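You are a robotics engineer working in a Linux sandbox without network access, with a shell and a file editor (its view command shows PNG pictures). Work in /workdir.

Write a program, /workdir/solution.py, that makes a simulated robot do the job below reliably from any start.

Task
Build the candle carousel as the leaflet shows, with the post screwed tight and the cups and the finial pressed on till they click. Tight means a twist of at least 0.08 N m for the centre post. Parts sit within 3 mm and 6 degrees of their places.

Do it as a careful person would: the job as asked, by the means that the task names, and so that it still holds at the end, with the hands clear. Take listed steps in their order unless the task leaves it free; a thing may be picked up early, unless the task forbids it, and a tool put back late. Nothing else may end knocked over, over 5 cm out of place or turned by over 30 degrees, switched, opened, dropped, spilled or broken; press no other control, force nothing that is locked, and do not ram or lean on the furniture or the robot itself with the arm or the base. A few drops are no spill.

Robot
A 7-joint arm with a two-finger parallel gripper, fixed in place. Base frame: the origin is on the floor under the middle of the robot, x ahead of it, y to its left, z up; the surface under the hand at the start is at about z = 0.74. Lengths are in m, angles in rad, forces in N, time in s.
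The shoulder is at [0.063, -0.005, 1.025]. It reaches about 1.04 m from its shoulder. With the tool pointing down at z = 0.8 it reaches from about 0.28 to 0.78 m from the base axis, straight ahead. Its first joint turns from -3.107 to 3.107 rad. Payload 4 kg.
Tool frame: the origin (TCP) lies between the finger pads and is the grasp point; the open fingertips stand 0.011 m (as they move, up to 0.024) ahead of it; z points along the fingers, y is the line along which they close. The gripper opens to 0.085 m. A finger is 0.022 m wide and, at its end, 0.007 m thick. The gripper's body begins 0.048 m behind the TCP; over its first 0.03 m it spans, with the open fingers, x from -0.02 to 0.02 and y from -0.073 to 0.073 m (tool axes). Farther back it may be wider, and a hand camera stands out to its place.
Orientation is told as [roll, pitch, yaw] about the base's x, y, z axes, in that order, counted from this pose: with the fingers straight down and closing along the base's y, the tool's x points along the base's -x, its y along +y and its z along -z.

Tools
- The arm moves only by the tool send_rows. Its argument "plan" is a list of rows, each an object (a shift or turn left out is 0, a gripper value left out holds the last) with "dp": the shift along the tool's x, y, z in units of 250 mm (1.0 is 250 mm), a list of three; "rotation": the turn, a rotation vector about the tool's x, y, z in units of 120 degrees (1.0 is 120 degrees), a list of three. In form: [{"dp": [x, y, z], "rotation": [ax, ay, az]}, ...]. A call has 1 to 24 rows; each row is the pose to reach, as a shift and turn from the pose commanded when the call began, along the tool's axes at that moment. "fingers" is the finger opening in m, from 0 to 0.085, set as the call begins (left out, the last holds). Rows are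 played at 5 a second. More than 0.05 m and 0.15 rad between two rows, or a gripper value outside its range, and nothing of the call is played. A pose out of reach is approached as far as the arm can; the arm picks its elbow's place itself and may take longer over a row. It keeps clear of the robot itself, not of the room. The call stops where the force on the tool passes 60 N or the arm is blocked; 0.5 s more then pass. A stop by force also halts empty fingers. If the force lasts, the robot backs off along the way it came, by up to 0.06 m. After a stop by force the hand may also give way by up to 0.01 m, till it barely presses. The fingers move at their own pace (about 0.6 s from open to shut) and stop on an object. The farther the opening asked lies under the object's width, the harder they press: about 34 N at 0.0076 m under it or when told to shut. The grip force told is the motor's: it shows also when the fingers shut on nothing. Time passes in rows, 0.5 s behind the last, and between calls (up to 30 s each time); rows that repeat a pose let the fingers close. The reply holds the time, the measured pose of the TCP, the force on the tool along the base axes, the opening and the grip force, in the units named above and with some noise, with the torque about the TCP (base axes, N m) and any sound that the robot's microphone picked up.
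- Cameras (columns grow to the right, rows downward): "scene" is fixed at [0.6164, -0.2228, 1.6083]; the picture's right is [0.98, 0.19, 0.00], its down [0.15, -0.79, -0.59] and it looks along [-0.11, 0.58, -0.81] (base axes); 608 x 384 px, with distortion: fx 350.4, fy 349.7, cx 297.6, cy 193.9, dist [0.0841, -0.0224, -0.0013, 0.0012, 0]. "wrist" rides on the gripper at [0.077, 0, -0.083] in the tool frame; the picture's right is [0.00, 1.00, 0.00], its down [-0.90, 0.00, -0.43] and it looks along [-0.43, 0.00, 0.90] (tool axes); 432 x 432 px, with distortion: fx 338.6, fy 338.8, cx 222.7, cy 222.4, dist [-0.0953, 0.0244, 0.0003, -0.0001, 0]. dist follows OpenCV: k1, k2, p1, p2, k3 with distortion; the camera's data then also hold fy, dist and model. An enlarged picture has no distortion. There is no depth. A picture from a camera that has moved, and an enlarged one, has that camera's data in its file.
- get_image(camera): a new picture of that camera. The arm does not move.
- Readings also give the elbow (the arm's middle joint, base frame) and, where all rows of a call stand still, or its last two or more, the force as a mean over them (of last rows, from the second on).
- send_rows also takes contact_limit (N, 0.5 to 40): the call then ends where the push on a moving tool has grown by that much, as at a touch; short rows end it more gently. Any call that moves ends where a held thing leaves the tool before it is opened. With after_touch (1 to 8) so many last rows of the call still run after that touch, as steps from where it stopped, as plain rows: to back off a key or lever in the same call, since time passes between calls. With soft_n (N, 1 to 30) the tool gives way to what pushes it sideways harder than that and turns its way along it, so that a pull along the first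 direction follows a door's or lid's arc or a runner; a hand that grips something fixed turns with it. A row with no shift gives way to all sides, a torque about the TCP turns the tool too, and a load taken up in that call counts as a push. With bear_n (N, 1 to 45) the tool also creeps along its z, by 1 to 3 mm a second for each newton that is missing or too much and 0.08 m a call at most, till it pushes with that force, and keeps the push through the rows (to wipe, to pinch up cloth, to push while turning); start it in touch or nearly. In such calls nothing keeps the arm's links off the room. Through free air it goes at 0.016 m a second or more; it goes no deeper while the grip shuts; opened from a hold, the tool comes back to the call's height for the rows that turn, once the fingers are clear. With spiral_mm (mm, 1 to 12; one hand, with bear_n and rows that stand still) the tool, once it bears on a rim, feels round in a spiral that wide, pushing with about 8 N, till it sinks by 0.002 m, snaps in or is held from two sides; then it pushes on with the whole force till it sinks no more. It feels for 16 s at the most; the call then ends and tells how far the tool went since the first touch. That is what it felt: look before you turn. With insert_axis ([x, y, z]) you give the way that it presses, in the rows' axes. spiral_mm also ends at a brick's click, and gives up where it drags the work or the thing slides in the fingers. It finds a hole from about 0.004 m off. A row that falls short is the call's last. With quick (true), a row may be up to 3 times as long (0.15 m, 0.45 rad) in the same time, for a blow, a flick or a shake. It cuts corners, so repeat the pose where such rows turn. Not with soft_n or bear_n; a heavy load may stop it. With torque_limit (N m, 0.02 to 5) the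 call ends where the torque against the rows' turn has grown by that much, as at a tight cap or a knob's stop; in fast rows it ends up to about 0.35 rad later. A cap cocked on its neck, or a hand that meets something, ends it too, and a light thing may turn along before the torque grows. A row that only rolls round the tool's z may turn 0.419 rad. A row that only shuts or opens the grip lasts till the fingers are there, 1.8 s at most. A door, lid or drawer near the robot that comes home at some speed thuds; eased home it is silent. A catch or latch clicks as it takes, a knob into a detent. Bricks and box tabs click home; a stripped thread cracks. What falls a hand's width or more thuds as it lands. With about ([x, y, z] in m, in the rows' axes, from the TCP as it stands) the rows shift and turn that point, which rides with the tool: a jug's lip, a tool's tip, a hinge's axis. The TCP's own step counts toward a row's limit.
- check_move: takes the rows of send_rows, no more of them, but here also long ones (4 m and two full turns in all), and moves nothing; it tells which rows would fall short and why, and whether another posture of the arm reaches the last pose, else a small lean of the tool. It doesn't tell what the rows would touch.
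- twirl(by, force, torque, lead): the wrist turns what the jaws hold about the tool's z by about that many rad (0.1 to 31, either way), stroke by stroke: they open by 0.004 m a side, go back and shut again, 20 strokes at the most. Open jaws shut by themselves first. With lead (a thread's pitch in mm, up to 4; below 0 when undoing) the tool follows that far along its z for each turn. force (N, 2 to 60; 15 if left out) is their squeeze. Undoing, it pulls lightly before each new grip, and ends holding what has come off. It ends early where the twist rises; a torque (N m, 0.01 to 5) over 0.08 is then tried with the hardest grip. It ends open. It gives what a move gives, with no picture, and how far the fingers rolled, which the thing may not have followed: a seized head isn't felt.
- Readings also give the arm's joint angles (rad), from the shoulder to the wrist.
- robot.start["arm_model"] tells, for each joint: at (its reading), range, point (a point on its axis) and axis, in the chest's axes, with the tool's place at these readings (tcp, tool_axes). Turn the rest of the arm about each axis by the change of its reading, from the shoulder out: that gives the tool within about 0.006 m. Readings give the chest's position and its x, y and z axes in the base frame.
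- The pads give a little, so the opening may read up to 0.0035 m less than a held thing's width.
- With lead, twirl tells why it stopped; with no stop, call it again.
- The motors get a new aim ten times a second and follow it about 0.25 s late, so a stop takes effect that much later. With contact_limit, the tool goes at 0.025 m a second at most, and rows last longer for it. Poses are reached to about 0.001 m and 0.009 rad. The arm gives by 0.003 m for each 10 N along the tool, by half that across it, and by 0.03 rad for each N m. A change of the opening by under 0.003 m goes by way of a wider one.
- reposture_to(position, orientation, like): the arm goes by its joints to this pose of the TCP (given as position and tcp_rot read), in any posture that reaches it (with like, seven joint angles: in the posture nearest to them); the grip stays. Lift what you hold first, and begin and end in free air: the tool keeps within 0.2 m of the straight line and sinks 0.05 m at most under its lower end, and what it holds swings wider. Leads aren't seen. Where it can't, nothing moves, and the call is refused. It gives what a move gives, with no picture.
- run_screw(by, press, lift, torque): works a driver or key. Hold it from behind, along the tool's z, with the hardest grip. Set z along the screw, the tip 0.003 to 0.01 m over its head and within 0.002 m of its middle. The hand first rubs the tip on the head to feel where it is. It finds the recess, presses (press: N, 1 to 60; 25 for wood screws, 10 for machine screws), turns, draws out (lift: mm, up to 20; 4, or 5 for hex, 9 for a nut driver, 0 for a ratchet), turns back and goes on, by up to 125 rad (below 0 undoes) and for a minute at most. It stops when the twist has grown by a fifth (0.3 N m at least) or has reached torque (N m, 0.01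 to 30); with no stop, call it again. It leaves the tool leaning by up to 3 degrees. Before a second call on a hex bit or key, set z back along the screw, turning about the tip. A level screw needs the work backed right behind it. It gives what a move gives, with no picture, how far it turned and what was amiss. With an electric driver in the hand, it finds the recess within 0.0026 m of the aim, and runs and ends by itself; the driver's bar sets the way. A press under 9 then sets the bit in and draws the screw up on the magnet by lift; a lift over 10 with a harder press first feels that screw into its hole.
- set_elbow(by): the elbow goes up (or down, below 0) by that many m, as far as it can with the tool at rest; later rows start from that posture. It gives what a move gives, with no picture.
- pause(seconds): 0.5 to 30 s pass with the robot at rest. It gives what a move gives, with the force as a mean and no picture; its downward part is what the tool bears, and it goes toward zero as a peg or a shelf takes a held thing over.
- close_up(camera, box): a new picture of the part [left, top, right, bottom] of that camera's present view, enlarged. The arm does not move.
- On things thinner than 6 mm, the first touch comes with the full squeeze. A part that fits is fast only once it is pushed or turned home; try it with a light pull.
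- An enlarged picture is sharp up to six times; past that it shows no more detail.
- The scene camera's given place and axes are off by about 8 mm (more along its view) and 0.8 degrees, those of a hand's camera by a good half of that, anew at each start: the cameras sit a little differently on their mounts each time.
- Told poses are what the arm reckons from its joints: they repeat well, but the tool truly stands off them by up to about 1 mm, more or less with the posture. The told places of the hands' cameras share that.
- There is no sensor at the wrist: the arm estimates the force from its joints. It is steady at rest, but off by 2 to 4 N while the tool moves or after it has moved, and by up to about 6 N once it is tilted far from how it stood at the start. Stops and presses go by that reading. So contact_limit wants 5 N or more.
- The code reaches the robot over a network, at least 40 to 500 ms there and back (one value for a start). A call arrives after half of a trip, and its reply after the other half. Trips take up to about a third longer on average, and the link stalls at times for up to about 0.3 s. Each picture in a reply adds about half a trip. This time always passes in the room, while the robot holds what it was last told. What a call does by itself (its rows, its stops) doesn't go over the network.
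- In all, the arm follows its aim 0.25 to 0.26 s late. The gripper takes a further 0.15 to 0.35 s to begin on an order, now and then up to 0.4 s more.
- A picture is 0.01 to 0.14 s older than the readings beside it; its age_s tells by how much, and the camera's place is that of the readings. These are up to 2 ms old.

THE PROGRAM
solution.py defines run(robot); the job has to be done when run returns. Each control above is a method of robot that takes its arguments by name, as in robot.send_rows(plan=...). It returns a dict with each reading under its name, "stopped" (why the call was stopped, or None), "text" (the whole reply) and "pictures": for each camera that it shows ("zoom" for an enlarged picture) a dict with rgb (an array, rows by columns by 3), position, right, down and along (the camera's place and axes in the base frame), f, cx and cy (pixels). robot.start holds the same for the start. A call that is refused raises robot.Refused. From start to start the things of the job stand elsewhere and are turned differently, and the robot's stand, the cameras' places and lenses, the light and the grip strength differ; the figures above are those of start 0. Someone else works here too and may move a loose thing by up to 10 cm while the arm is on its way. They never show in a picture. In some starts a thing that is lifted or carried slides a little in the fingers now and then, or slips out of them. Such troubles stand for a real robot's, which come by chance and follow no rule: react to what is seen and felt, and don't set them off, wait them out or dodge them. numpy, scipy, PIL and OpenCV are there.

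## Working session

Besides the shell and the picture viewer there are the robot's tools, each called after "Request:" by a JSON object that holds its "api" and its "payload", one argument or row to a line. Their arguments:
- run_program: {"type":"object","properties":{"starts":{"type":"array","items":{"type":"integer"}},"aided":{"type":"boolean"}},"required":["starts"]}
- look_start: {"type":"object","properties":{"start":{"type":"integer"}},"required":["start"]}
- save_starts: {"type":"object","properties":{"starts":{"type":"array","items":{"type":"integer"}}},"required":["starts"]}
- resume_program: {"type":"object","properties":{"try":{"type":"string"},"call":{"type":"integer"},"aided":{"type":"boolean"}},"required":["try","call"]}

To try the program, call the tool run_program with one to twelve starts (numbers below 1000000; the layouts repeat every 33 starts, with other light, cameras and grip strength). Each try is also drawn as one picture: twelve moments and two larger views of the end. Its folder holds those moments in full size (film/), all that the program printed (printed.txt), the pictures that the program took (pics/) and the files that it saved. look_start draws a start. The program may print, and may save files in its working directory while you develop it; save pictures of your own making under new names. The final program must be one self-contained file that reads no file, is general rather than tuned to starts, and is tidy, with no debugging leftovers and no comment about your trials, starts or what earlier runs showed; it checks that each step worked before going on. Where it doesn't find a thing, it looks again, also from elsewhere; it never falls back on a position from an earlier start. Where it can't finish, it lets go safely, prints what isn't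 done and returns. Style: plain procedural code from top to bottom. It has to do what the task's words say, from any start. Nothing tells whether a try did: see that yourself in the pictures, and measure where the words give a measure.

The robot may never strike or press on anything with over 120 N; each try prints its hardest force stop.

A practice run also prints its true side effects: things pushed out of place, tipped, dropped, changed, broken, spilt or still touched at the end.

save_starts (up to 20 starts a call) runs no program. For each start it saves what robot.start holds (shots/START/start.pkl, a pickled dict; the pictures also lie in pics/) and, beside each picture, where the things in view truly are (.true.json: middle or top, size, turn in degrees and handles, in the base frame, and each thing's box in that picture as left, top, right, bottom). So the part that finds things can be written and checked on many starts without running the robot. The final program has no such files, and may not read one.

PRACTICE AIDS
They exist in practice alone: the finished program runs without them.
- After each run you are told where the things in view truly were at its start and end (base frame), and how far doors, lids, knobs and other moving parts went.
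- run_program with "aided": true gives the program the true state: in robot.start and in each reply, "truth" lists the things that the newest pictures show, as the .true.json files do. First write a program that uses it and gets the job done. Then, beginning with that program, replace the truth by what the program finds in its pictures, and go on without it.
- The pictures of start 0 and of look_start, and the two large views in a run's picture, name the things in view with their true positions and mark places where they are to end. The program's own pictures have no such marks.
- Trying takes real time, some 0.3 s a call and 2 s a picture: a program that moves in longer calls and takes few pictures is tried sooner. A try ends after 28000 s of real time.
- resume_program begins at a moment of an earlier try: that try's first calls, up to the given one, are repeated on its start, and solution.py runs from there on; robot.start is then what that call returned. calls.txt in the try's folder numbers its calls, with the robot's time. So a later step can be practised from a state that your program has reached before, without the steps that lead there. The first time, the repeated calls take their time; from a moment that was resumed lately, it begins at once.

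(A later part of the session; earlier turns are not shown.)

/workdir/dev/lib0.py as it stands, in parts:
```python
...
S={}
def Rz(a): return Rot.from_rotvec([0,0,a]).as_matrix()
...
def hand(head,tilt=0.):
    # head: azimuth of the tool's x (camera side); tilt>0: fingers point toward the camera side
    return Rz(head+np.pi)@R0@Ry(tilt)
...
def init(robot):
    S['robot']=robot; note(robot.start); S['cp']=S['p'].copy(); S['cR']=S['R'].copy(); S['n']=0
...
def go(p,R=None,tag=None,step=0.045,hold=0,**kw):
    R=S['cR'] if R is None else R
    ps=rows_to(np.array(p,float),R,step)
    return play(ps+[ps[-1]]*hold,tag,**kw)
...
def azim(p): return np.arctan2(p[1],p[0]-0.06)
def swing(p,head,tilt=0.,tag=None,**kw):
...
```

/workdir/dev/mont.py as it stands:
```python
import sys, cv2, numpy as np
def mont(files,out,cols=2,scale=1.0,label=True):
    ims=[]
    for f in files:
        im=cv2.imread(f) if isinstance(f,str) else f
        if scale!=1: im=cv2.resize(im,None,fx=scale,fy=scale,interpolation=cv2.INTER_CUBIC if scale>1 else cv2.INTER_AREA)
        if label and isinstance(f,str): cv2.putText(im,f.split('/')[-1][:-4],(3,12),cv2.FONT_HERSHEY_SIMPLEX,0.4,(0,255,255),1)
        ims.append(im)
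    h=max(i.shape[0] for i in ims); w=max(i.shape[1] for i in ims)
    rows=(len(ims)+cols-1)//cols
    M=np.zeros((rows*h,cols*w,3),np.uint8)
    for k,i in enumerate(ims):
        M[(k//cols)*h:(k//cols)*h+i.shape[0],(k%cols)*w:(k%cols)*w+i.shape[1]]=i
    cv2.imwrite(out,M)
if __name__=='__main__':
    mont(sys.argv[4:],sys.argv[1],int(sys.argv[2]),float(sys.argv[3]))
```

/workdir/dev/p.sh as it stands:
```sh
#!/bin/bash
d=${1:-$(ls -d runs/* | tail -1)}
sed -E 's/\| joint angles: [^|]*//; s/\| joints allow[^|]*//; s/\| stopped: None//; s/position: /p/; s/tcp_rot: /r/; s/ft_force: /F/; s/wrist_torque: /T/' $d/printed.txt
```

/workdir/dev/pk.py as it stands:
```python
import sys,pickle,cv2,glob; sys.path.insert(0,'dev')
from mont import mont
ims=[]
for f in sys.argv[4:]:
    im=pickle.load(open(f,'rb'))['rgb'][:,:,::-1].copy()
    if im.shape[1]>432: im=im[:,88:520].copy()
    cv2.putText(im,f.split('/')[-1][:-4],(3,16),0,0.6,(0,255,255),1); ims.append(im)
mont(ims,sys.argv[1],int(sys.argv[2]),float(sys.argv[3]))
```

```bash
cd /workdir; cat dev/e4.py dev/e5.py | head -150; bash dev/p.sh runs/006_start3 | cut -c1-420 | head -90
```

```text
def tip(w): return 0.011+0.93*(np.sqrt(0.05715**2-(w/2-0.005)**2)-0.043)
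def V(xy,z): return np.array([xy[0],xy[1],z])
def ptrim(p):
    go(S['cp']+p-S['p'],hold=1); print('  ptrim',((S['p']-p)*1e3).round(2))
def tr(name,d,near): print('TRUTH',[(t['centre'],t['yaw'],t['tilt'],t['foot_top_z']) for t in d['truth'] if name in t['name'] and np.linalg.norm(np.array(t['centre'][:2])-near)<0.03])
def run(robot):
    init(robot)
    foot=np.array([0.5182,0.2836]); cup=np.array([0.3565,0.4246]); tea=np.array([0.2686,0.3206]); fin=np.array([0.4703,0.1549]); drop=np.array([0.5393,0.0461]); fan=np.array([0.80057,0.10797])
    go(V(foot,0.96),step=0.02)
    view(V(foot,0.76),azim(foot)+2.4,-0.7,0.33,0.0); zoom(V(foot,0.76),0.02,'gap'); go(S['cp']+[0,0,0.1])
    a=np.radians(-47+210); peg=foot+0.056*np.array([np.cos(a),np.sin(a)])
    h=azim(cup)+1
    swing(V(cup,0.95),h,fingers=0.07); go(V(cup,0.85)); snap('cup_hover'); go(V(cup,0.77),step=0.02); ptrim(V(cup,0.77)); snap('cup_pre'); grip(0,'grip'); go(V(cup,0.95),step=0.03); snap('cup_held'); zoom(S['p']-[0,0,0.012],0.035,'cup_held')
    swing(V(peg,0.95),a); go(V(peg,0.80),step=0.02); ptrim(V(peg,0.80)); d=snap('cup_over'); tr('cup',d,peg)
    go(S['cp']-[0,0,0.02],step=0.002,contact_limit=5,tag='touch'); d=snap('cup_touch'); tr('cup',d,peg)
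    go(S['cp']-[0,0,0.015],step=0.001,contact_limit=20,tag='press'); d=snap('cup_press'); tr('cup',d,peg)
    grip(0.06,'open'); go(V(peg,0.95),step=0.02); d=snap('cup_done'); tr('cup',d,peg)
    h=azim(tea)+1
    z=0.74+0.018-0.007+tip(0.038)
    swing(V(tea,0.95),h,fingers=0.06); go(V(tea,z),step=0.03); ptrim(V(tea,z)); snap('tea_pre'); grip(0.033,'grip'); go(V(tea,0.95),step=0.03); snap('tea_held'); zoom(S['p']-[0,0,0.015],0.03,'tea_held')
    swing(V(peg,0.95),a); go(V(peg,z+0.045),step=0.02); ptrim(V(peg,z+0.045)); d=snap('tea_over'); tr('tea',d,peg)
    go(S['cp']-[0,0,0.02],step=0.002,contact_limit=5,tag='touch'); d=snap('tea_touch'); tr('tea',d,peg)
    grip(0.05,'open'); go(V(peg,0.98),step=0.02); d=snap('tea_done'); tr('tea',d,peg)
    h=azim(fan); t=0.25; R=hand(h,t); g=V(fan,0.7605+0.026); off=R[:,2]*0.012
    swing(g-off+[0,0,0.19],h,t,fingers=0.035); go(g-off+[0,0,0.08]); snap('fan_hover'); go(g-off,step=0.02); ptrim(g-off); snap('fan_pre'); grip(0,'grip'); go(S['cp']+[0,0,0.03],step=0.01,tag='lift');snap('fan_held'); go(S['cp']+[0,0,0.15])
    h2=h+np.radians(-47+30+1.6); R=hand(h2,t); off=R[:,2]*0.012; g=V(foot,0.896+0.026+0.005)
    swing(g-off+[0,0,0.035],h2,t); go(g-off,step=0.01); ptrim(g-off); d=snap('fan_over'); tr('fan',d,foot); zoom(g,0.03,'fan_over')
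    go(S['cp']-[0,0,0.04],step=0.002,contact_limit=5,tag='touch'); d=snap('fan_touch'); tr('fan',d,foot)
    grip(0.03,'open'); go(S['cp']+[0,0,0.06],step=0.02); d=snap('fan_done'); tr('fan',d,foot)
    zf=[t['foot_top_z'][0] for t in d['truth'] if 'fan' in t['name']][0]
    h=azim(fin); z=0.74+0.005+tip(0.02)
    swing(V(fin,0.98),h,fingers=0.04); go(V(fin,z),step=0.03); ptrim(V(fin,z)); snap('fin_pre'); grip(0,'grip'); go(V(fin,0.99),step=0.03); snap('fin_held'); zoom(S['p']-[0,0,0.01],0.03,'fin_held')
    zz=zf+0.044+0.005+z-0.74
    swing(V(foot,0.99),azim(foot)); go(V(foot,zz),step=0.01); ptrim(V(foot,zz)); d=snap('fin_over'); tr('finial',d,foot)
    go(S['cp']-[0,0,0.02],step=0.002,contact_limit=5,tag='touch'); d=snap('fin_touch'); tr('finial',d,foot)
    go(S['cp']-[0,0,0.015],step=0.001,contact_limit=15,tag='press'); d=snap('fin_press'); tr('finial',d,foot)
    grip(0.035,'open'); go(S['cp']+[0,0,0.07],step=0.02); d=snap('fin_done'); tr('finial',d,foot); tr('fan',d,foot)
    h=azim(drop); z=0.746+0.049+tip(0.014)
    swing(V(drop,1.0),h,fingers=0.03); go(V(drop,z),step=0.03); ptrim(V(drop,z)); snap('drop_pre'); grip(0,'grip'); go(V(drop,z+0.04),step=0.01); snap('drop_held'); zoom(S['p']-[0,0,0.035],0.035,'drop_held'); go(V(drop,1.0),step=0.03)
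    a=np.radians(-47+30-120); ring=foot+0.086*np.array([np.cos(a),np.sin(a)]); zz=zf+0.01+0.005+z-0.746
    swing(V(ring,1.0),azim(ring)-1.5); go(V(ring,zz),step=0.01); ptrim(V(ring,zz)); d=snap('drop_over'); tr('hanging',d,ring); zoom(S['p']-[0,0,0.045],0.04,'drop_over')
    S['sc']=robot.get_image(camera='scene')['pictures']['scene']; szoom(V(ring,zf+0.03),0.06)
    go(S['cp']-[0,0,0.06],step=0.003,contact_limit=5,tag='touch'); d=snap('drop_touch'); tr('hanging',d,ring)
    grip(0.028,'open'); go(S['cp']+[0,0,0.07],step=0.02); d=snap('drop_done'); tr('hanging',d,ring); tr('fan',d,foot)
    go(S['cp']+[0,0,0.07]); view(V(foot,zf),azim(foot),0.1,0.3); d=zoom(V(foot,zf),0.11,'top'); tr('fan',d,foot)
def tip(w): return 0.011+0.93*(np.sqrt(0.05715**2-(w/2-0.005)**2)-0.043)
def V(xy,z): return np.array([xy[0],xy[1],z])
def tr(d): print('TRUTH',[(t['centre'],t['yaw'],t['tilt'],t['foot_top_z']) for t in d['truth'] if 'foot' in t['name'] or 'post' in t['name']])
def run(robot):
    init(robot)
    foot=np.array([0.5182,0.2836])
    zoom(V(foot,0.78),0.025,'y')
    for tq in (0.12,0.2,0.3):
        r=note(robot.twirl(by=2,force=25,torque=tq,lead=1.0),'twirl'); tr(zoom(V(foot,0.78),0.025,'y'))
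    S['cp'],S['cR']=S['p'].copy(),S['R'].copy()
    go(V(foot,0.96),step=0.02)
    a=np.radians(-47+210); peg=foot+0.056*np.array([np.cos(a),np.sin(a)])
    swing(V(peg,0.96),a,fingers=0.03); go(V(peg,0.757+tip(0.008)),step=0.03,tag='down'); grip(0,'grip'); tr(snap())
    u=(foot-[0.06,0]); u/=np.linalg.norm(u)
    go(S['cp']-V(u,0)*0.04,step=0.004,tag='drag'); tr(snap())
    go(S['cp']-V(u,0)*0.04,step=0.004,tag='drag'); tr(snap())
    grip(0.03); go(S['cp']+[0,0,0.2])
    S['sc']=robot.get_image(camera='scene')['pictures']['scene']
    swing([0.55,0.1,1.0],1.57,1.2,fingers=0.045); szoom(S['p']-S['R'][:,2]*0.08,0.14)
    go(S['cp'],S['cR']@Rz(-1.57)); szoom(S['p']-S['R'][:,2]*0.08,0.14)
  ptrim [-0.4 -0.3 -0.1]
## grip | clock: 187.6 | p[0.3562, 0.4244, 0.7703] | r[-0.002, -0.003, -1.173] | F[0.3, -1.4, 1.9] | mean force: [0.28, -1.45, 1.87] | T[0.27, 0.11, 0.04] | width: 0.0448 | grasp_force: 22.8 
     err mm [-0.7 -0.7 -0.2] rad [-0.0035  0.0007  0.0074]
  ptrim [ 0.05  0.13 -0.5 ]
TRUTH [([0.465, 0.3, 0.781], 27.0, 0, [0.769, 0.794])]
## touch | clock: 199.1 | p[0.4647, 0.2994, 0.7923] | r[-0.002, -0.002, -0.29] | F[0.7, -1.7, 2.1] | T[0.34, 0.11, -0.13] | width: 0.0448 | grasp_force: 23.4 | stopped in row 7: the force on the tool changed by as much as was asked; the commanded pose now lies on the row's line, as far along as the tool got | stopped: stopped in row 7: the force on the tool changed by as much as was asked; the commanded pose now lies
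     err mm [-0.79 -0.45 12.3 ] rad [-0.0025 -0.0013  0.0067]
TRUTH [([0.465, 0.299, 0.774], 27.0, 1, [0.761, 0.787])]
## press | clock: 203.6 | p[0.4644, 0.2997, 0.7863] | r[-0.004, -0.021, -0.291] | F[-4.9, -4.2, 19.5] | T[-0.15, -0.06, 0.04] | width: 0.0448 | grasp_force: 22.7 | heard: snap 
     err mm [-0.3  0.3  9. ] rad [-0.0074 -0.0176 -0.001 ]
TRUTH [([0.465, 0.299, 0.768], 27.0, 1, [0.756, 0.78])]
## open | clock: 205.9 | p[0.4643, 0.2997, 0.7863] | r[-0.004, -0.021, -0.291] | F[1.5, -0.6, 2.8] | mean force: [1.51, -0.76, 3.06] | T[0.17, 0.34, -0.1] | width: 0.0608 | grasp_force: 0.0 
     err mm [-0.4  0.3  9. ] rad [-0.0074 -0.0176 -0.001 ]
TRUTH [([0.465, 0.299, 0.768], 27.0, 1, [0.756, 0.78])]
  ptrim [0.1  0.5  1.06]
## grip | clock: 216.3 | p[0.2687, 0.3211, 0.7745] | r[0.0, -0.001, -1.147] | F[-0.2, 0.2, 1.6] | mean force: [-0.1, 0.17, 1.67] | T[-0.06, 0.11, -0.05] | width: 0.038 | grasp_force: 13.9 
     err mm [0.   1.3  0.62] rad [-0.0009 -0.0004  0.0006]
  ptrim [ 0.25 -0.57  0.56]
TRUTH [([0.465, 0.3, 0.794], -177.0, 1, [0.785, 0.803])]
## touch | clock: 228.3 | p[0.4652, 0.2994, 0.8067] | r[0.002, 0.003, -0.302] | F[-1.0, -0.1, 3.8] | T[-0.04, -0.14, -0.12] | width: 0.038 | grasp_force: 13.1 | stopped in row 9: the force on the tool changed by as much as was asked; the commanded pose now lies on the row's line, as far along as the tool got | stopped: stopped in row 9: the force on the tool changed by as much as was asked; the commanded pose now lie
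     err mm [ 0.61 -0.05  8.02] rad [ 0.0028  0.0023 -0.0053]
TRUTH [([0.465, 0.3, 0.781], -177.0, 1, [0.772, 0.79])]
## open | clock: 230.5 | p[0.4653, 0.2994, 0.8067] | r[0.002, 0.003, -0.302] | F[-1.1, 0.1, 3.4] | mean force: [-1.08, -0.02, 3.46] | T[-0.01, -0.14, -0.02] | width: 0.05 | grasp_force: 0.0 
     err mm [0.1 0.  0. ] rad [0. 0. 0.]
TRUTH [([0.465, 0.3, 0.781], -177.0, 0, [0.772, 0.79])]
  ptrim [ 0.07  0.06 -0.43]
## grip | clock: 245.2 | p[0.7977, 0.1075, 0.7978] | r[0.003, 0.248, -2.992] | F[-1.4, -0.2, 2.5] | mean force: [-1.28, -0.15, 2.6] | T[-0.06, -0.1, -0.12] | width: 0.016 | grasp_force: 23.3 
     err mm [0.34 0.82 0.25] rad [-0.0032  0.0016  0.0041]
## lift | clock: 246.8 | p[0.7977, 0.1076, 0.8284] | r[0.002, 0.248, -2.992] | F[-0.5, -2.2, 0.5] | T[0.39, 0.07, -0.11] | width: 0.016 | grasp_force: 22.7 
     err mm [0.34 0.92 0.85] rad [-0.0022  0.0017  0.0043]
  ptrim [-0.65  1.23  0.67]
TRUTH [([0.506, 0.274, 0.924], -47.0, 1, [0.901, 0.947])]
## touch | clock: 259.7 | p[0.5155, 0.2835, 0.9246] | r[0.002, 0.253, 3.018] | F[-1.4, -4.0, 1.2] | T[0.25, -0.14, 0.0] | width: 0.016 | grasp_force: 22.7 | stopped in row 10: the force on the tool changed by as much as was asked; the commanded pose now lies on the row's line, as far along as the tool got | stopped: stopped in row 10: the force on the tool changed by as much as was asked; the commanded pose now lies 
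     err mm [ 0.39 -0.43 25.75] rad [-0.0023 -0.0027 -0.0001]
TRUTH [([0.507, 0.273, 0.91], -47.0, 0, [0.887, 0.933])]
## open | clock: 261.6 | p[0.5146, 0.2848, 0.9247] | r[0.003, 0.253, 3.018] | F[-1.7, -1.6, 1.5] | mean force: [-1.38, -3.33, 1.72] | T[0.22, -0.2, 0.01] | width: 0.0304 | grasp_force: 0.0 
     err mm [-0.9  1.3  0.1] rad [-0.001   0.0001 -0.0003]
TRUTH [([0.507, 0.272, 0.898], -47.0, 3, [0.871, 0.925])]
  ptrim [ 0.3  -0.5   0.34]
## grip | clock: 270.8 | p[0.4707, 0.1546, 0.7695] | r[-0.001, -0.002, -2.778] | F[0.5, -1.0, 2.0] | mean force: [0.46, -0.93, 2.08] | T[0.14, 0.18, -0.09] | width: 0.0196 | grasp_force: 22.7 
     err mm [-0.6   0.6   0.29] rad [0.0002 0.0022 0.0026]
  ptrim [0.   0.2  0.34]
TRUTH [([0.518, 0.284, 0.938], 172.0, 1, [0.92, 0.956])]
## touch | clock: 281.0 | p[0.5183, 0.2837, 0.9493] | r[-0.005, -0.003, -2.585] | F[-0.9, -1.2, 4.6] | T[0.17, 0.01, -0.07] | width: 0.0196 | grasp_force: 22.7 | stopped in row 4: the force on the tool changed by as much as was asked; the commanded pose now lies on the row's line, as far along as the tool got | stopped: stopped in row 4: the force on the tool changed by as much as was asked; the commanded pose now li
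     err mm [-0.5   1.4  20.99] rad [0.0027 0.0052 0.0024]
TRUTH [([0.518, 0.284, 0.938], 172.0, 1, [0.92, 0.956])]
## press | clock: 285.5 | p[0.5187, 0.2839, 0.9398] | r[0.0, 0.004, -2.585] | F[-0.5, 0.0, 12.1] | T[0.08, 0.06, 0.03] | width: 0.0196 | grasp_force: 22.6 | heard: snap 
     err mm [0.4 0.2 5.5] rad [-0.0005 -0.0086 -0.    ]
TRUTH [([0.518, 0.284, 0.93], 175.0, 2, [0.912, 0.949])]
## open | clock: 287.8 | p[0.5186, 0.2838, 0.9398] | r[-0.002, 0.002, -2.585] | F[0.1, -0.2, 1.6] | mean force: [0.3, 0.02, 2.04] | T[0.09, 0.02, -0.1] | width: 0.0355 | grasp_force: 0.0 
     err mm [0.3 0.1 5.5] rad [ 0.0001 -0.0058  0.    ]
TRUTH [([0.518, 0.283, 0.93], 175.0, 0, [0.912, 0.948])]
TRUTH [([0.506, 0.273, 0.898], -51.0, 0, [0.876, 0.92])]
  ptrim [ 0.4  -0.5   0.47]
## grip | clock: 297.4 | p[0.5394, 0.046, 0.8192] | r[0.002, 0.005, -3.044] | F[-0.7, -1.3, 2.6] | mean force: [-0.53, -1.13, 2.57] | T[0.23, -0.07, -0.07] | width: 0.0144 | grasp_force: 22.8 
     err mm [ 0.5  -0.6   0.45] rad [-0.0015 -0.0052  0.0017]
  ptrim [-0.2  -0.05 -0.23]
TRUTH [([0.455, 0.225, 0.917], -103.0, 0, [0.885, 0.949])]
## touch | clock: 311.3 | p[0.4554, 0.225, 0.9541] | r[0.0, 0.004, 2.161] | F[-0.7, -1.8, 3.9] | T[0.28, -0.03, -0.02] | width: 0.0144 | grasp_force: 22.8 | stopped in row 4: the force on the tool changed by as much as was asked; the commanded pose now lies on the row's line, as far along as the tool got | stopped: stopped in row 4: the force on the tool changed by as much as was asked; the commanded pose now lies on
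     err mm [-1.000e-02  0.000e+00  5.465e+01] rad [-0.0033 -0.0022  0.0021]
TRUTH [([0.455, 0.225, 0.912], -103.0, 0, [0.881, 0.944])]
## open | clock: 313.2 | p[0.4553, 0.225, 0.9541] | r[0.0, 0.004, 2.161] | F[-0.5, -1.3, 2.9] | mean force: [-0.44, -1.48, 3.08] | T[0.24, -0.02, -0.06] | width: 0.0279 | grasp_force: 0.1 
     err mm [-0.1  0.   0. ] rad [0. 0. 0.]
TRUTH []
TRUTH [([0.506, 0.273, 0.897], -51.0, 3, [0.871, 0.924])]
TRUTH [([0.506, 0.273, 0.897], -51.0, 3, [0.871, 0.924])]
```

View /workdir/start0/pics/000_scene.png

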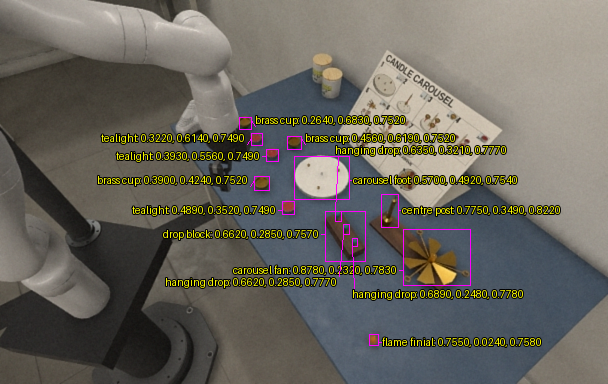

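```bash
cd /workdir; ls runs/006_start3 runs/005_start3 runs/004_start3; python3 dev/pk.py tmp/a.png 6 0.6 runs/006_start3/*.pkl
```

```text
runs/004_start3:
000_foot.pkl
001_foot.pkl
002_foot.pkl
003_foot.pkl
004_foot.pkl
005_foot.pkl
006_foot.pkl
007_foot.pkl
008_foot.pkl
009_tea.pkl
010_tea.pkl
011_tea.pkl
012_cup.pkl
013_cup.pkl
014_cup.pkl
015_fin.pkl
016_fin.pkl
017_fin.pkl
018_drop.pkl
019_drop.pkl
020_drop.pkl
021_post.pkl
022_post.pkl
023_post.pkl
024_post.pkl
025_post.pkl
026_post.pkl
027_post.pkl
028_post.pkl
029_post.pkl
030_post.pkl
031_post.pkl
032_post.pkl
033_fan.pkl
034_fan.pkl
035_fan.pkl
036_fan.pkl
037_fan.pkl
038_fan.pkl
039_fan.pkl
040_fan.pkl
041_fan.pkl
042_fan.pkl
043_leaf.pkl
calls.txt
film
film.png
pics
printed.txt
solution.py

runs/005_start3:
000_post_hover.pkl
001_post_pre.pkl
002_post_grip.pkl
003_post_held.pkl
004_s.pkl
005_post_over.pkl
006_post_over.pkl
007_s.pkl
008_post_touch.pkl
009_twirled.pkl
010_twirled.pkl
calls.txt
film
film.png
pics
printed.txt
solution.py

runs/006_start3:
000_gap.pkl
001_cup_hover.pkl
002_cup_pre.pkl
003_cup_held.pkl
004_cup_held.pkl
005_cup_over.pkl
006_cup_touch.pkl
007_cup_press.pkl
008_cup_done.pkl
009_tea_pre.pkl
010_tea_held.pkl
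011_tea_held.pkl
012_tea_over.pkl
013_tea_touch.pkl
014_tea_done.pkl
015_fan_hover.pkl
016_fan_pre.pkl
017_fan_held.pkl
018_fan_over.pkl
019_fan_over.pkl
020_fan_touch.pkl
021_fan_done.pkl
022_fin_pre.pkl
023_fin_held.pkl
024_fin_held.pkl
025_fin_over.pkl
026_fin_touch.pkl
027_fin_press.pkl
028_fin_done.pkl
029_drop_pre.pkl
030_drop_held.pkl
031_drop_held.pkl
032_drop_over.pkl
033_drop_over.pkl
034_s.pkl
035_drop_touch.pkl
036_drop_done.pkl
037_top.pkl
calls.txt
film
film.png
pics
printed.txt
solution.py
```

View /workdir/tmp/a.png

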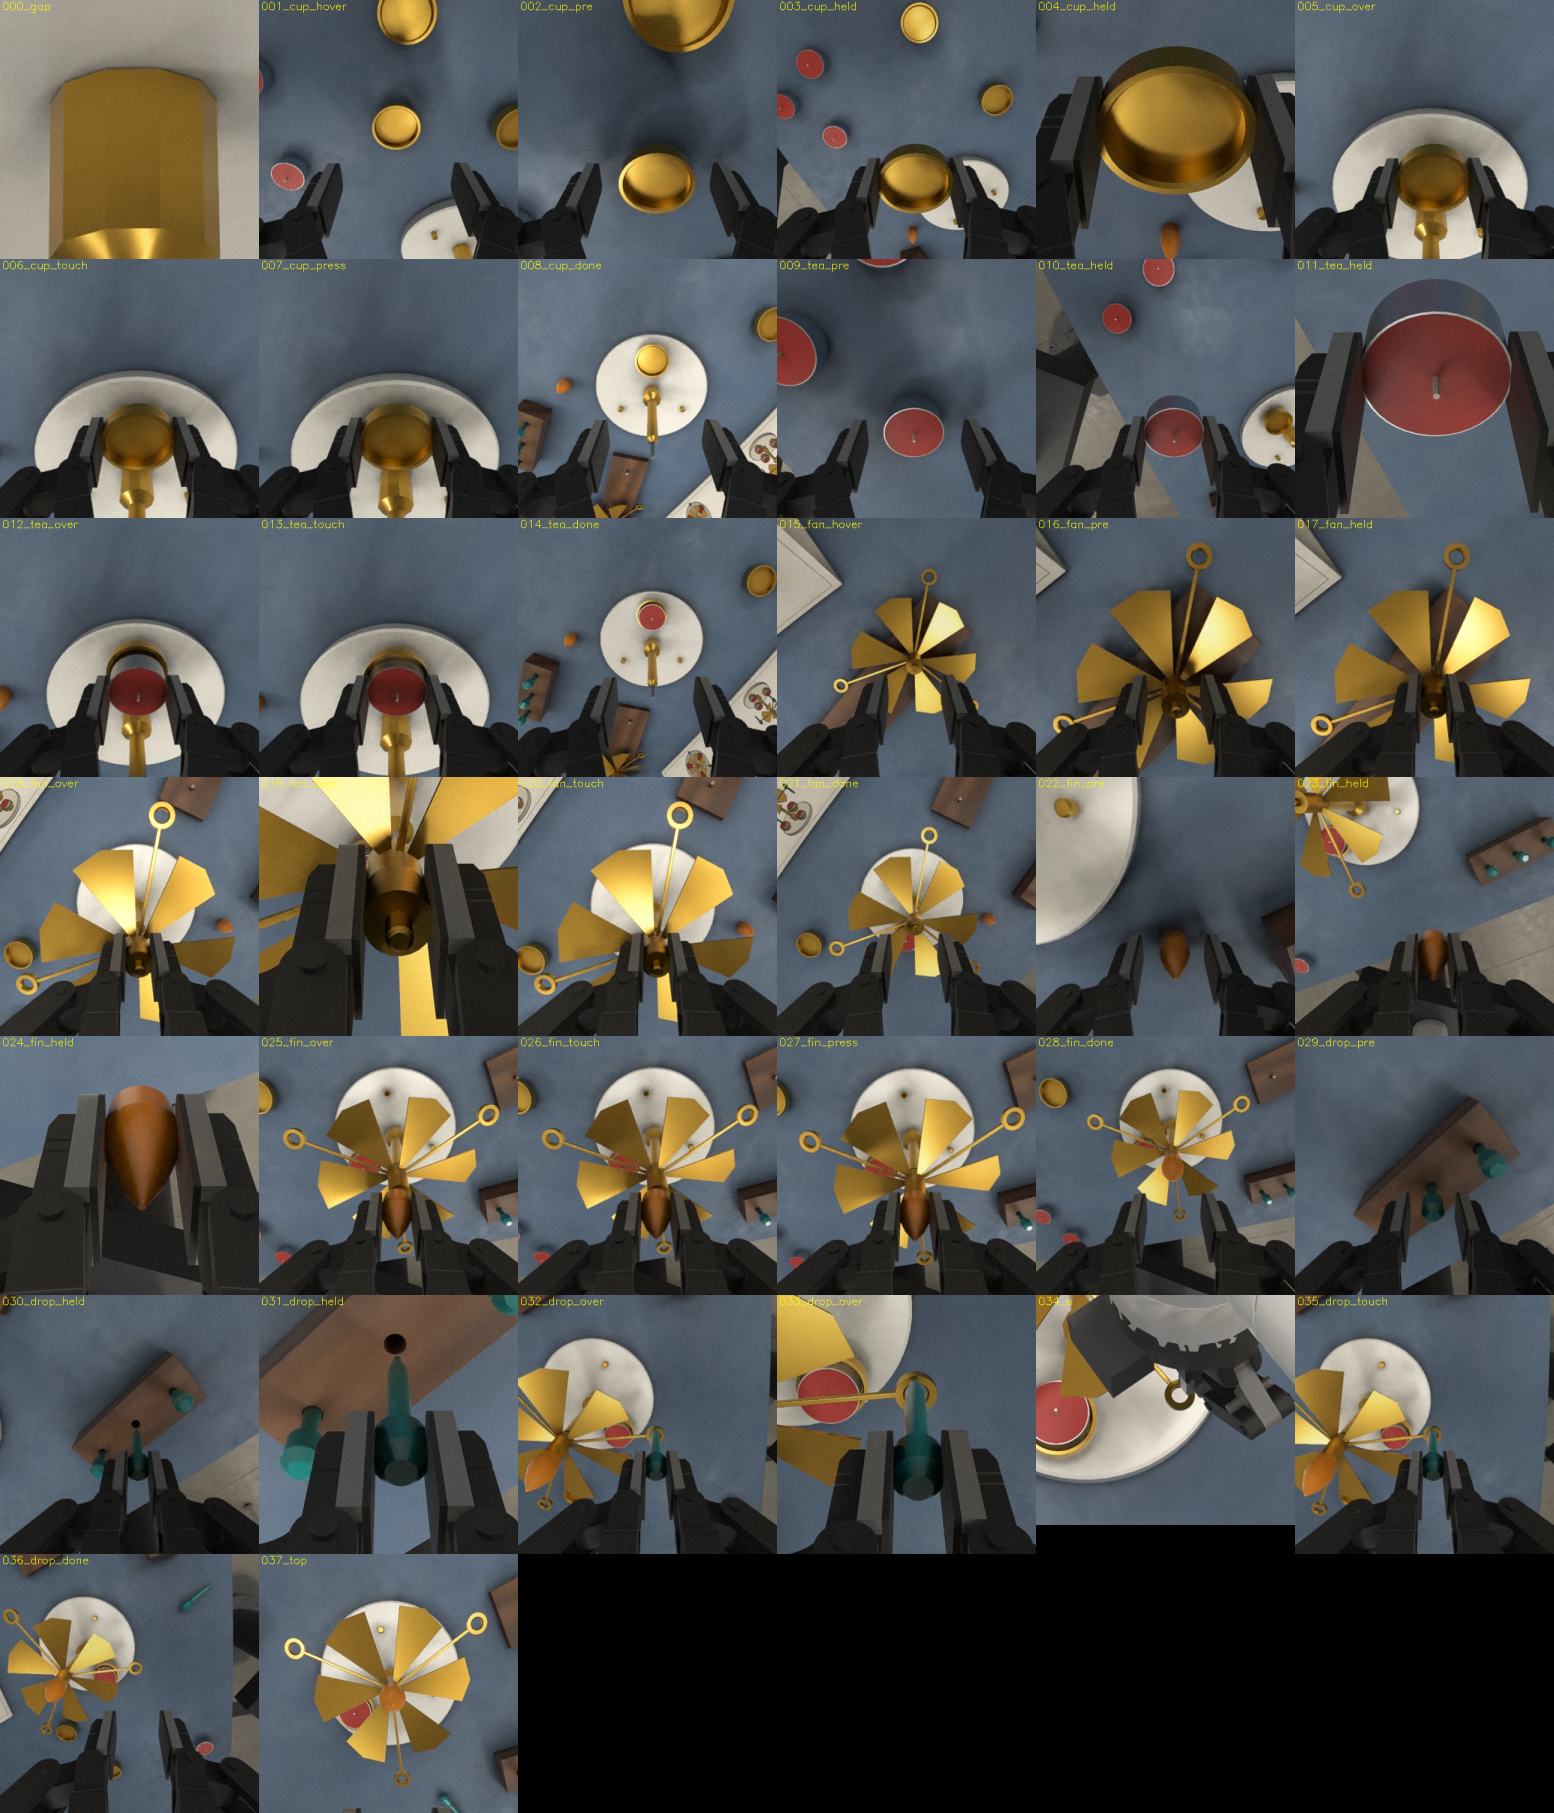

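```bash
cd /workdir; python3 dev/pk.py tmp/b.png 1 2.0 runs/004_start3/043_leaf.pkl; bash dev/p.sh runs/005_start3 | cut -c1-600 | head -30
```

```text
  trim t [ 0.1  0.8 -0.1] [ 0.0019  0.0006 -0.0032]
  trim t [-0.2 -0.5 -0.6] [0.0019 0.0006 0.0058]
## down | clock: 11.2 | p[0.6685, 0.1894, 0.8567] | r[-0.002, -0.002, -2.834] | F[-0.7, -1.6, 2.8] | T[0.26, 0.02, -0.11] | width: 0.0401 | grasp_force: 0.1 
     err mm [ 0.1  0.  -0.3] rad [0.0032 0.0031 0.0014]
  trim t [0.1 0.2 0.1] [ 0.0019  0.0006 -0.0032]
  trim t [ 0.2 -0.4  0. ] [-0.0055 -0.0059  0.0018]
## grip | clock: 15.8 | p[0.6686, 0.1891, 0.8568] | r[0.006, 0.003, -2.838] | F[-1.1, -1.7, 1.8] | mean force: [-1.1, -1.68, 1.81] | T[0.26, -0.02, -0.08] | width: 0.012 | grasp_force: 22.3 
     err mm [ 0.4 -0.1 -0.4] rad [ 0.0003 -0.001  -0.    ]
## lift | clock: 18.1 | p[0.6679, 0.1897, 0.8976] | r[0.006, 0.003, -2.838] | F[-0.9, -2.1, 0.6] | T[0.35, 0.01, -0.12] | width: 0.012 | grasp_force: 22.8 
     err mm [-0.3  0.5  0.4] rad [ 0.0003 -0.001  -0.    ]
  trim t [-0.4 -0.2  0. ] [ 0.      0.     -0.0006]
  trim t [-0.4 -0.2 -0.1] [ 0.      0.     -0.0006]
## touch | clock: 30.2 | p[0.5185, 0.2831, 0.865] | r[0.002, 0.0, -2.588] | F[-2.6, 0.9, 1.8] | T[-0.09, -0.11, -0.01] | width: 0.012 | grasp_force: 23.0 | stopped in row 10: the force on the tool changed by as much as was asked; the commanded pose now lies on the row's line, as far along as the tool got | stopped: stopped in row 10: the force on the tool changed by as much as was asked; the commanded pose now lies on the row's line, as far along as the tool got
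     err mm [-0.3 -0.9  7.8] rad [-0.0017 -0.0011 -0.0019]
## twirl | clock: 92.5 | p[0.5185, 0.2828, 0.8634] | r[0.0, -0.012, 0.204] | F[-0.5, -1.6, 2.1] | mean force: [-0.39, -1.53, 2.06] | T[0.25, -0.01, -0.08] | width: 0.0192 | grasp_force: 0.0 | fingers rolled: 16.057 | strokes: 6 
[{'name': 'carousel foot', 'centre': [0.518, 0.283, 0.754], 'size': [0.172, 0.172, 0.028], 'yaw': -47.0, 'tilt': 0, 'foot_top_z': [0.74, 0.768]}, {'name': 'tealight', 'centre': [0.268, 0.32, 0.749], 'size': [0.038, 0.038, 0.018], 'yaw': 135.0, 'tilt': 0, 'foot_top_z': [0.74, 0.758]}, {'name': 'tealight', 'centre': [0.21, 0.415, 0.749], 'size': [0.038, 0.038, 0.018], 'yaw': 52.0, 'tilt': 0, 'foot_top_z': [0.74, 0.758]}, {'name': 'tealight', 'centre': [0.182, 0.339, 0.749], 'size': [0.038, 0.038, 0.018], 'yaw': -32.0, 'tilt': 0, 'foot_top_z': [0.74, 0.758]}, {'name': 'carousel fan', 'centre': [0
## twirl | clock: 166.5 | p[0.5177, 0.2833, 0.8647] | r[-0.002, 0.005, 2.243] | F[0.4, -1.5, 0.4] | mean force: [0.3, -1.31, 0.46] | T[0.19, 0.2, -0.04] | width: 0.0192 | grasp_force: 0.0 | fingers rolled: 9.634 | strokes: 7 | stopped: the twist at the wrist rose to the torque asked for | stopped: the twist at the wrist rose to the torque asked for
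[{'name': 'carousel foot', 'centre': [0.518, 0.283, 0.754], 'size': [0.172, 0.172, 0.028], 'yaw': -47.0, 'tilt': 0, 'foot_top_z': [0.74, 0.768]}, {'name': 'tealight', 'centre': [0.268, 0.32, 0.749], 'size': [0.038, 0.038, 0.018], 'yaw': 135.0, 'tilt': 0, 'foot_top_z': [0.74, 0.758]}, {'name': 'tealight', 'centre': [0.21, 0.415, 0.749], 'size': [0.038, 0.038, 0.018], 'yaw': 52.0, 'tilt': 0, 'foot_top_z': [0.74, 0.758]}, {'name': 'tealight', 'centre': [0.182, 0.339, 0.749], 'size': [0.038, 0.038, 0.018], 'yaw': -32.0, 'tilt': 0, 'foot_top_z': [0.74, 0.758]}, {'name': 'carousel fan', 'centre': [0
```

View /workdir/tmp/b.png

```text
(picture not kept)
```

```bash
cd /workdir; cat > dev/e7.py <<'EOF'
def rep(tag,p0,R,B):
    print(tag,'cmd',((S['cp']-p0)@B*1e3).round(1),'err',((S['p']-S['cp'])@B*1e3).round(1),(Rot.from_matrix(S['R']@R.T).as_rotvec()@B*1e3).round(0),S['r']['joint angles'],np.round(np.array(S['r']['ft_force'])@B,1))
def run(robot):
    init(robot)
    p0=np.array([0.52,0.28,1.0]); h=azim(p0); B=Rz(h); R=hand(h+0.8)
    swing(p0+[0,0,0.03],h+0.8); go(p0); rep('start',p0,R,B)
    for ax in (1,0):
        for s in [1]*6+[-1]*10+[1]*4:
            go(S['cp']+B[:,ax]*s*0.0003); rep('ax%d'%ax,p0,R,B)
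    for s in [-1]*8+[1]*4+[-1]*4:
        go(S['cp']+B[:,2]*s*0.003); rep('z',p0,R,B)
    for k in range(3):
        go(S['cp']); rep('still',p0,R,B)
    for k in range(4):
        go(S['cp']-[0,0,0.006],step=0.002,contact_limit=8); rep('cl',p0,R,B)
EOF
cat dev/lib0.py dev/e7.py > solution.py
```

```text
(no output)
```

Request:
{"api": "run_program", "payload": {
  "starts": [3],
  "aided": true
}}

```text
start 3: the program ran to its end; ended at 76 s after 66 calls; force stops 0; side effects: none; picture: runs/009_start3/film.png
truly, at the start (base frame, m): carousel foot middle [0.518, 0.283, 0.754], turned -47.0 degrees; tealight middle [0.268, 0.32, 0.749], turned 135.0 degrees; tealight middle [0.21, 0.415, 0.749], turned 52.0 degrees; tealight middle [0.182, 0.339, 0.749], turned -32.0 degrees; carousel fan middle [0.792, 0.095, 0.783], turned -32.0 degrees; hanging drop middle [0.506, 0.076, 0.777], turned -41.0 degrees; hanging drop middle [0.539, 0.046, 0.777], turned -41.0 degrees; hanging drop middle [0.573, 0.015, 0.778], turned -41.0 degrees; brass cup middle [0.467, 0.469, 0.752], turned -92.0 degrees; brass cup middle [0.327, 0.515, 0.752], turned 27.0 degrees; brass cup middle [0.356, 0.424, 0.752], turned -23.0 degrees; centre post middle [0.668, 0.189, 0.822], turned -32.0 degrees; flame finial middle [0.47, 0.155, 0.758], turned 161.0 degrees; drop block middle [0.539, 0.046, 0.757], turned -41.0 degrees; peg board middle [0.749, 0.139, 0.76], turned -32.0 degrees
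truly, at the end (base frame, m): carousel foot middle [0.518, 0.283, 0.754], turned -47.0 degrees; tealight middle [0.268, 0.32, 0.749], turned 135.0 degrees; tealight middle [0.21, 0.415, 0.749], turned 52.0 degrees; tealight middle [0.182, 0.339, 0.749], turned -32.0 degrees; carousel fan middle [0.792, 0.095, 0.783], turned -32.0 degrees; hanging drop middle [0.506, 0.076, 0.777], turned -41.0 degrees; hanging drop middle [0.539, 0.046, 0.777], turned -41.0 degrees; hanging drop middle [0.573, 0.015, 0.778], turned -41.0 degrees; brass cup middle [0.467, 0.469, 0.752], turned -92.0 degrees; brass cup middle [0.327, 0.515, 0.752], turned 27.0 degrees; brass cup middle [0.356, 0.424, 0.752], turned -23.0 degrees; centre post middle [0.668, 0.189, 0.822], turned -32.0 degrees; flame finial middle [0.47, 0.155, 0.758], turned 161.0 degrees; drop block middle [0.539, 0.046, 0.757], turned -41.0 degrees; leaflet middle [0.799, 0.419, 0.873], turned -48.0 degrees; peg board middle [0.749, 0.139, 0.76], turned -32.0 degrees
0.   0. -12.] err [-0.2 -0.3 -0.4] [-1.  4.  1.] [0.37, 0.618, -0.325, 1.216, 0.192, 1.34, 0.665] [-0.3 -0.7  1.7]
z cmd [  0.   0. -15.] err [-0.4 -0.2 -0.5] [-0.  6.  1.] [0.37, 0.621, -0.325, 1.222, 0.192, 1.333, 0.663] [-0.7 -0.4  2. ]
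z cmd [  0.   0. -18.] err [ 0.3 -0.2 -0.8] [-1.  4.  1.] [0.37, 0.623, -0.325, 1.229, 0.194, 1.323, 0.663] [-1.4 -0.6  3. ]
z cmd [  0.   0. -21.] err [ 0.3 -0.2  0.3] [-1.  4.  1.] [0.37, 0.623, -0.325, 1.234, 0.194, 1.318, 0.661] [-2.  -0.3  2.2]
z cmd [  0.   0. -24.] err [ 0.2 -0.  -0.4] [-0.  6.  1.] [0.37, 0.627, -0.323, 1.241, 0.195, 1.309, 0.661] [-1.4 -0.3  2.5]
z cmd [  0.   0. -21.] err [ 0.5 -0.1  0.4] [-0.  3.  1.] [0.37, 0.623, -0.325, 1.234, 0.194, 1.316, 0.661] [-1.7 -0.5  1.2]
z cmd [  0.   0. -18.] err [0.2 0.1 0.2] [-1.  4.  3.] [0.37, 0.621, -0.325, 1.227, 0.194, 1.325, 0.663] [-1.5 -1.7  1.5]
z cmd [  0.   0. -15.] err [0.2 0.1 0.4] [-0.  3.  3.] [0.37, 0.62, -0.325, 1.222, 0.192, 1.333, 0.665] [-0.9 -1.5  1.4]
z cmd [  0.   0. -12.] err [ 0.2 -0.   0.6] [-0.  3.  3.] [0.37, 0.618, -0.325, 1.215, 0.192, 1.342, 0.665] [-1.3 -1.9  0.7]
z cmd [  0.   0. -15.] err [ 0.1 -0.2 -0.1] [-0.  6.  1.] [0.37, 0.621, -0.325, 1.222, 0.192, 1.333, 0.663] [-0.6 -0.6  3. ]
z cmd [  0.   0. -18.] err [ 0.2 -0.2 -0.4] [-1.  4.  1.] [0.37, 0.621, -0.325, 1.229, 0.194, 1.325, 0.663] [-1.4 -0.8  2.7]
z cmd [  0.   0. -21.] err [ 0.   0.  -0.5] [-1.  4.  1.] [0.37, 0.625, -0.325, 1.236, 0.194, 1.316, 0.661] [-1.5 -0.4  2.3]
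z cmd [  0.   0. -24.] err [ 0.  -0.1  0. ] [-1.  4.  1.] [0.37, 0.627, -0.323, 1.241, 0.195, 1.309, 0.661] [-1.3  0.1  2.1]
still cmd [  0.   0. -24.] err [ 0.1 -0.1  0. ] [-1.  4.  1.] [0.37, 0.627, -0.325, 1.241, 0.194, 1.309, 0.661] [-1.2  0.   2.1]
still cmd [  0.   0. -24.] err [ 0.1 -0.1  0.1] [-1.  4.  1.] [0.37, 0.627, -0.325, 1.241, 0.194, 1.309, 0.661] [-1.  -0.2  2.4]
still cmd [  0.   0. -24.] err [ 0.1 -0.1  0.1] [-1.  4.  1.] [0.37, 0.627, -0.325, 1.241, 0.194, 1.309, 0.661] [-1.  -0.1  2.3]
cl cmd [  0.   0. -30.] err [ 0.2 -0.1  0. ] [-1.  4.  1.] [0.368, 0.63, -0.323, 1.253, 0.195, 1.292, 0.66] [-2.4  0.1  2.4]
cl cmd [  0.   0. -36.] err [-0.2  0.1 -0.4] [-1.  4.  3.] [0.37, 0.635, -0.323, 1.267, 0.197, 1.276, 0.658] [-0.2 -1.6  2.1]
cl cmd [  0.   0. -42.] err [-0.1  0.1 -0.3] [-1.  4.  1.] [0.368, 0.639, -0.321, 1.278, 0.199, 1.258, 0.656] [-1.6  0.   1.8]
cl cmd [  0.   0. -48.] err [ 0.1  0.1 -0.2] [-1.  4.  1.] [0.368, 0.646, -0.319, 1.288, 0.201, 1.244, 0.654] [-0.8 -0.6  2.4]
```

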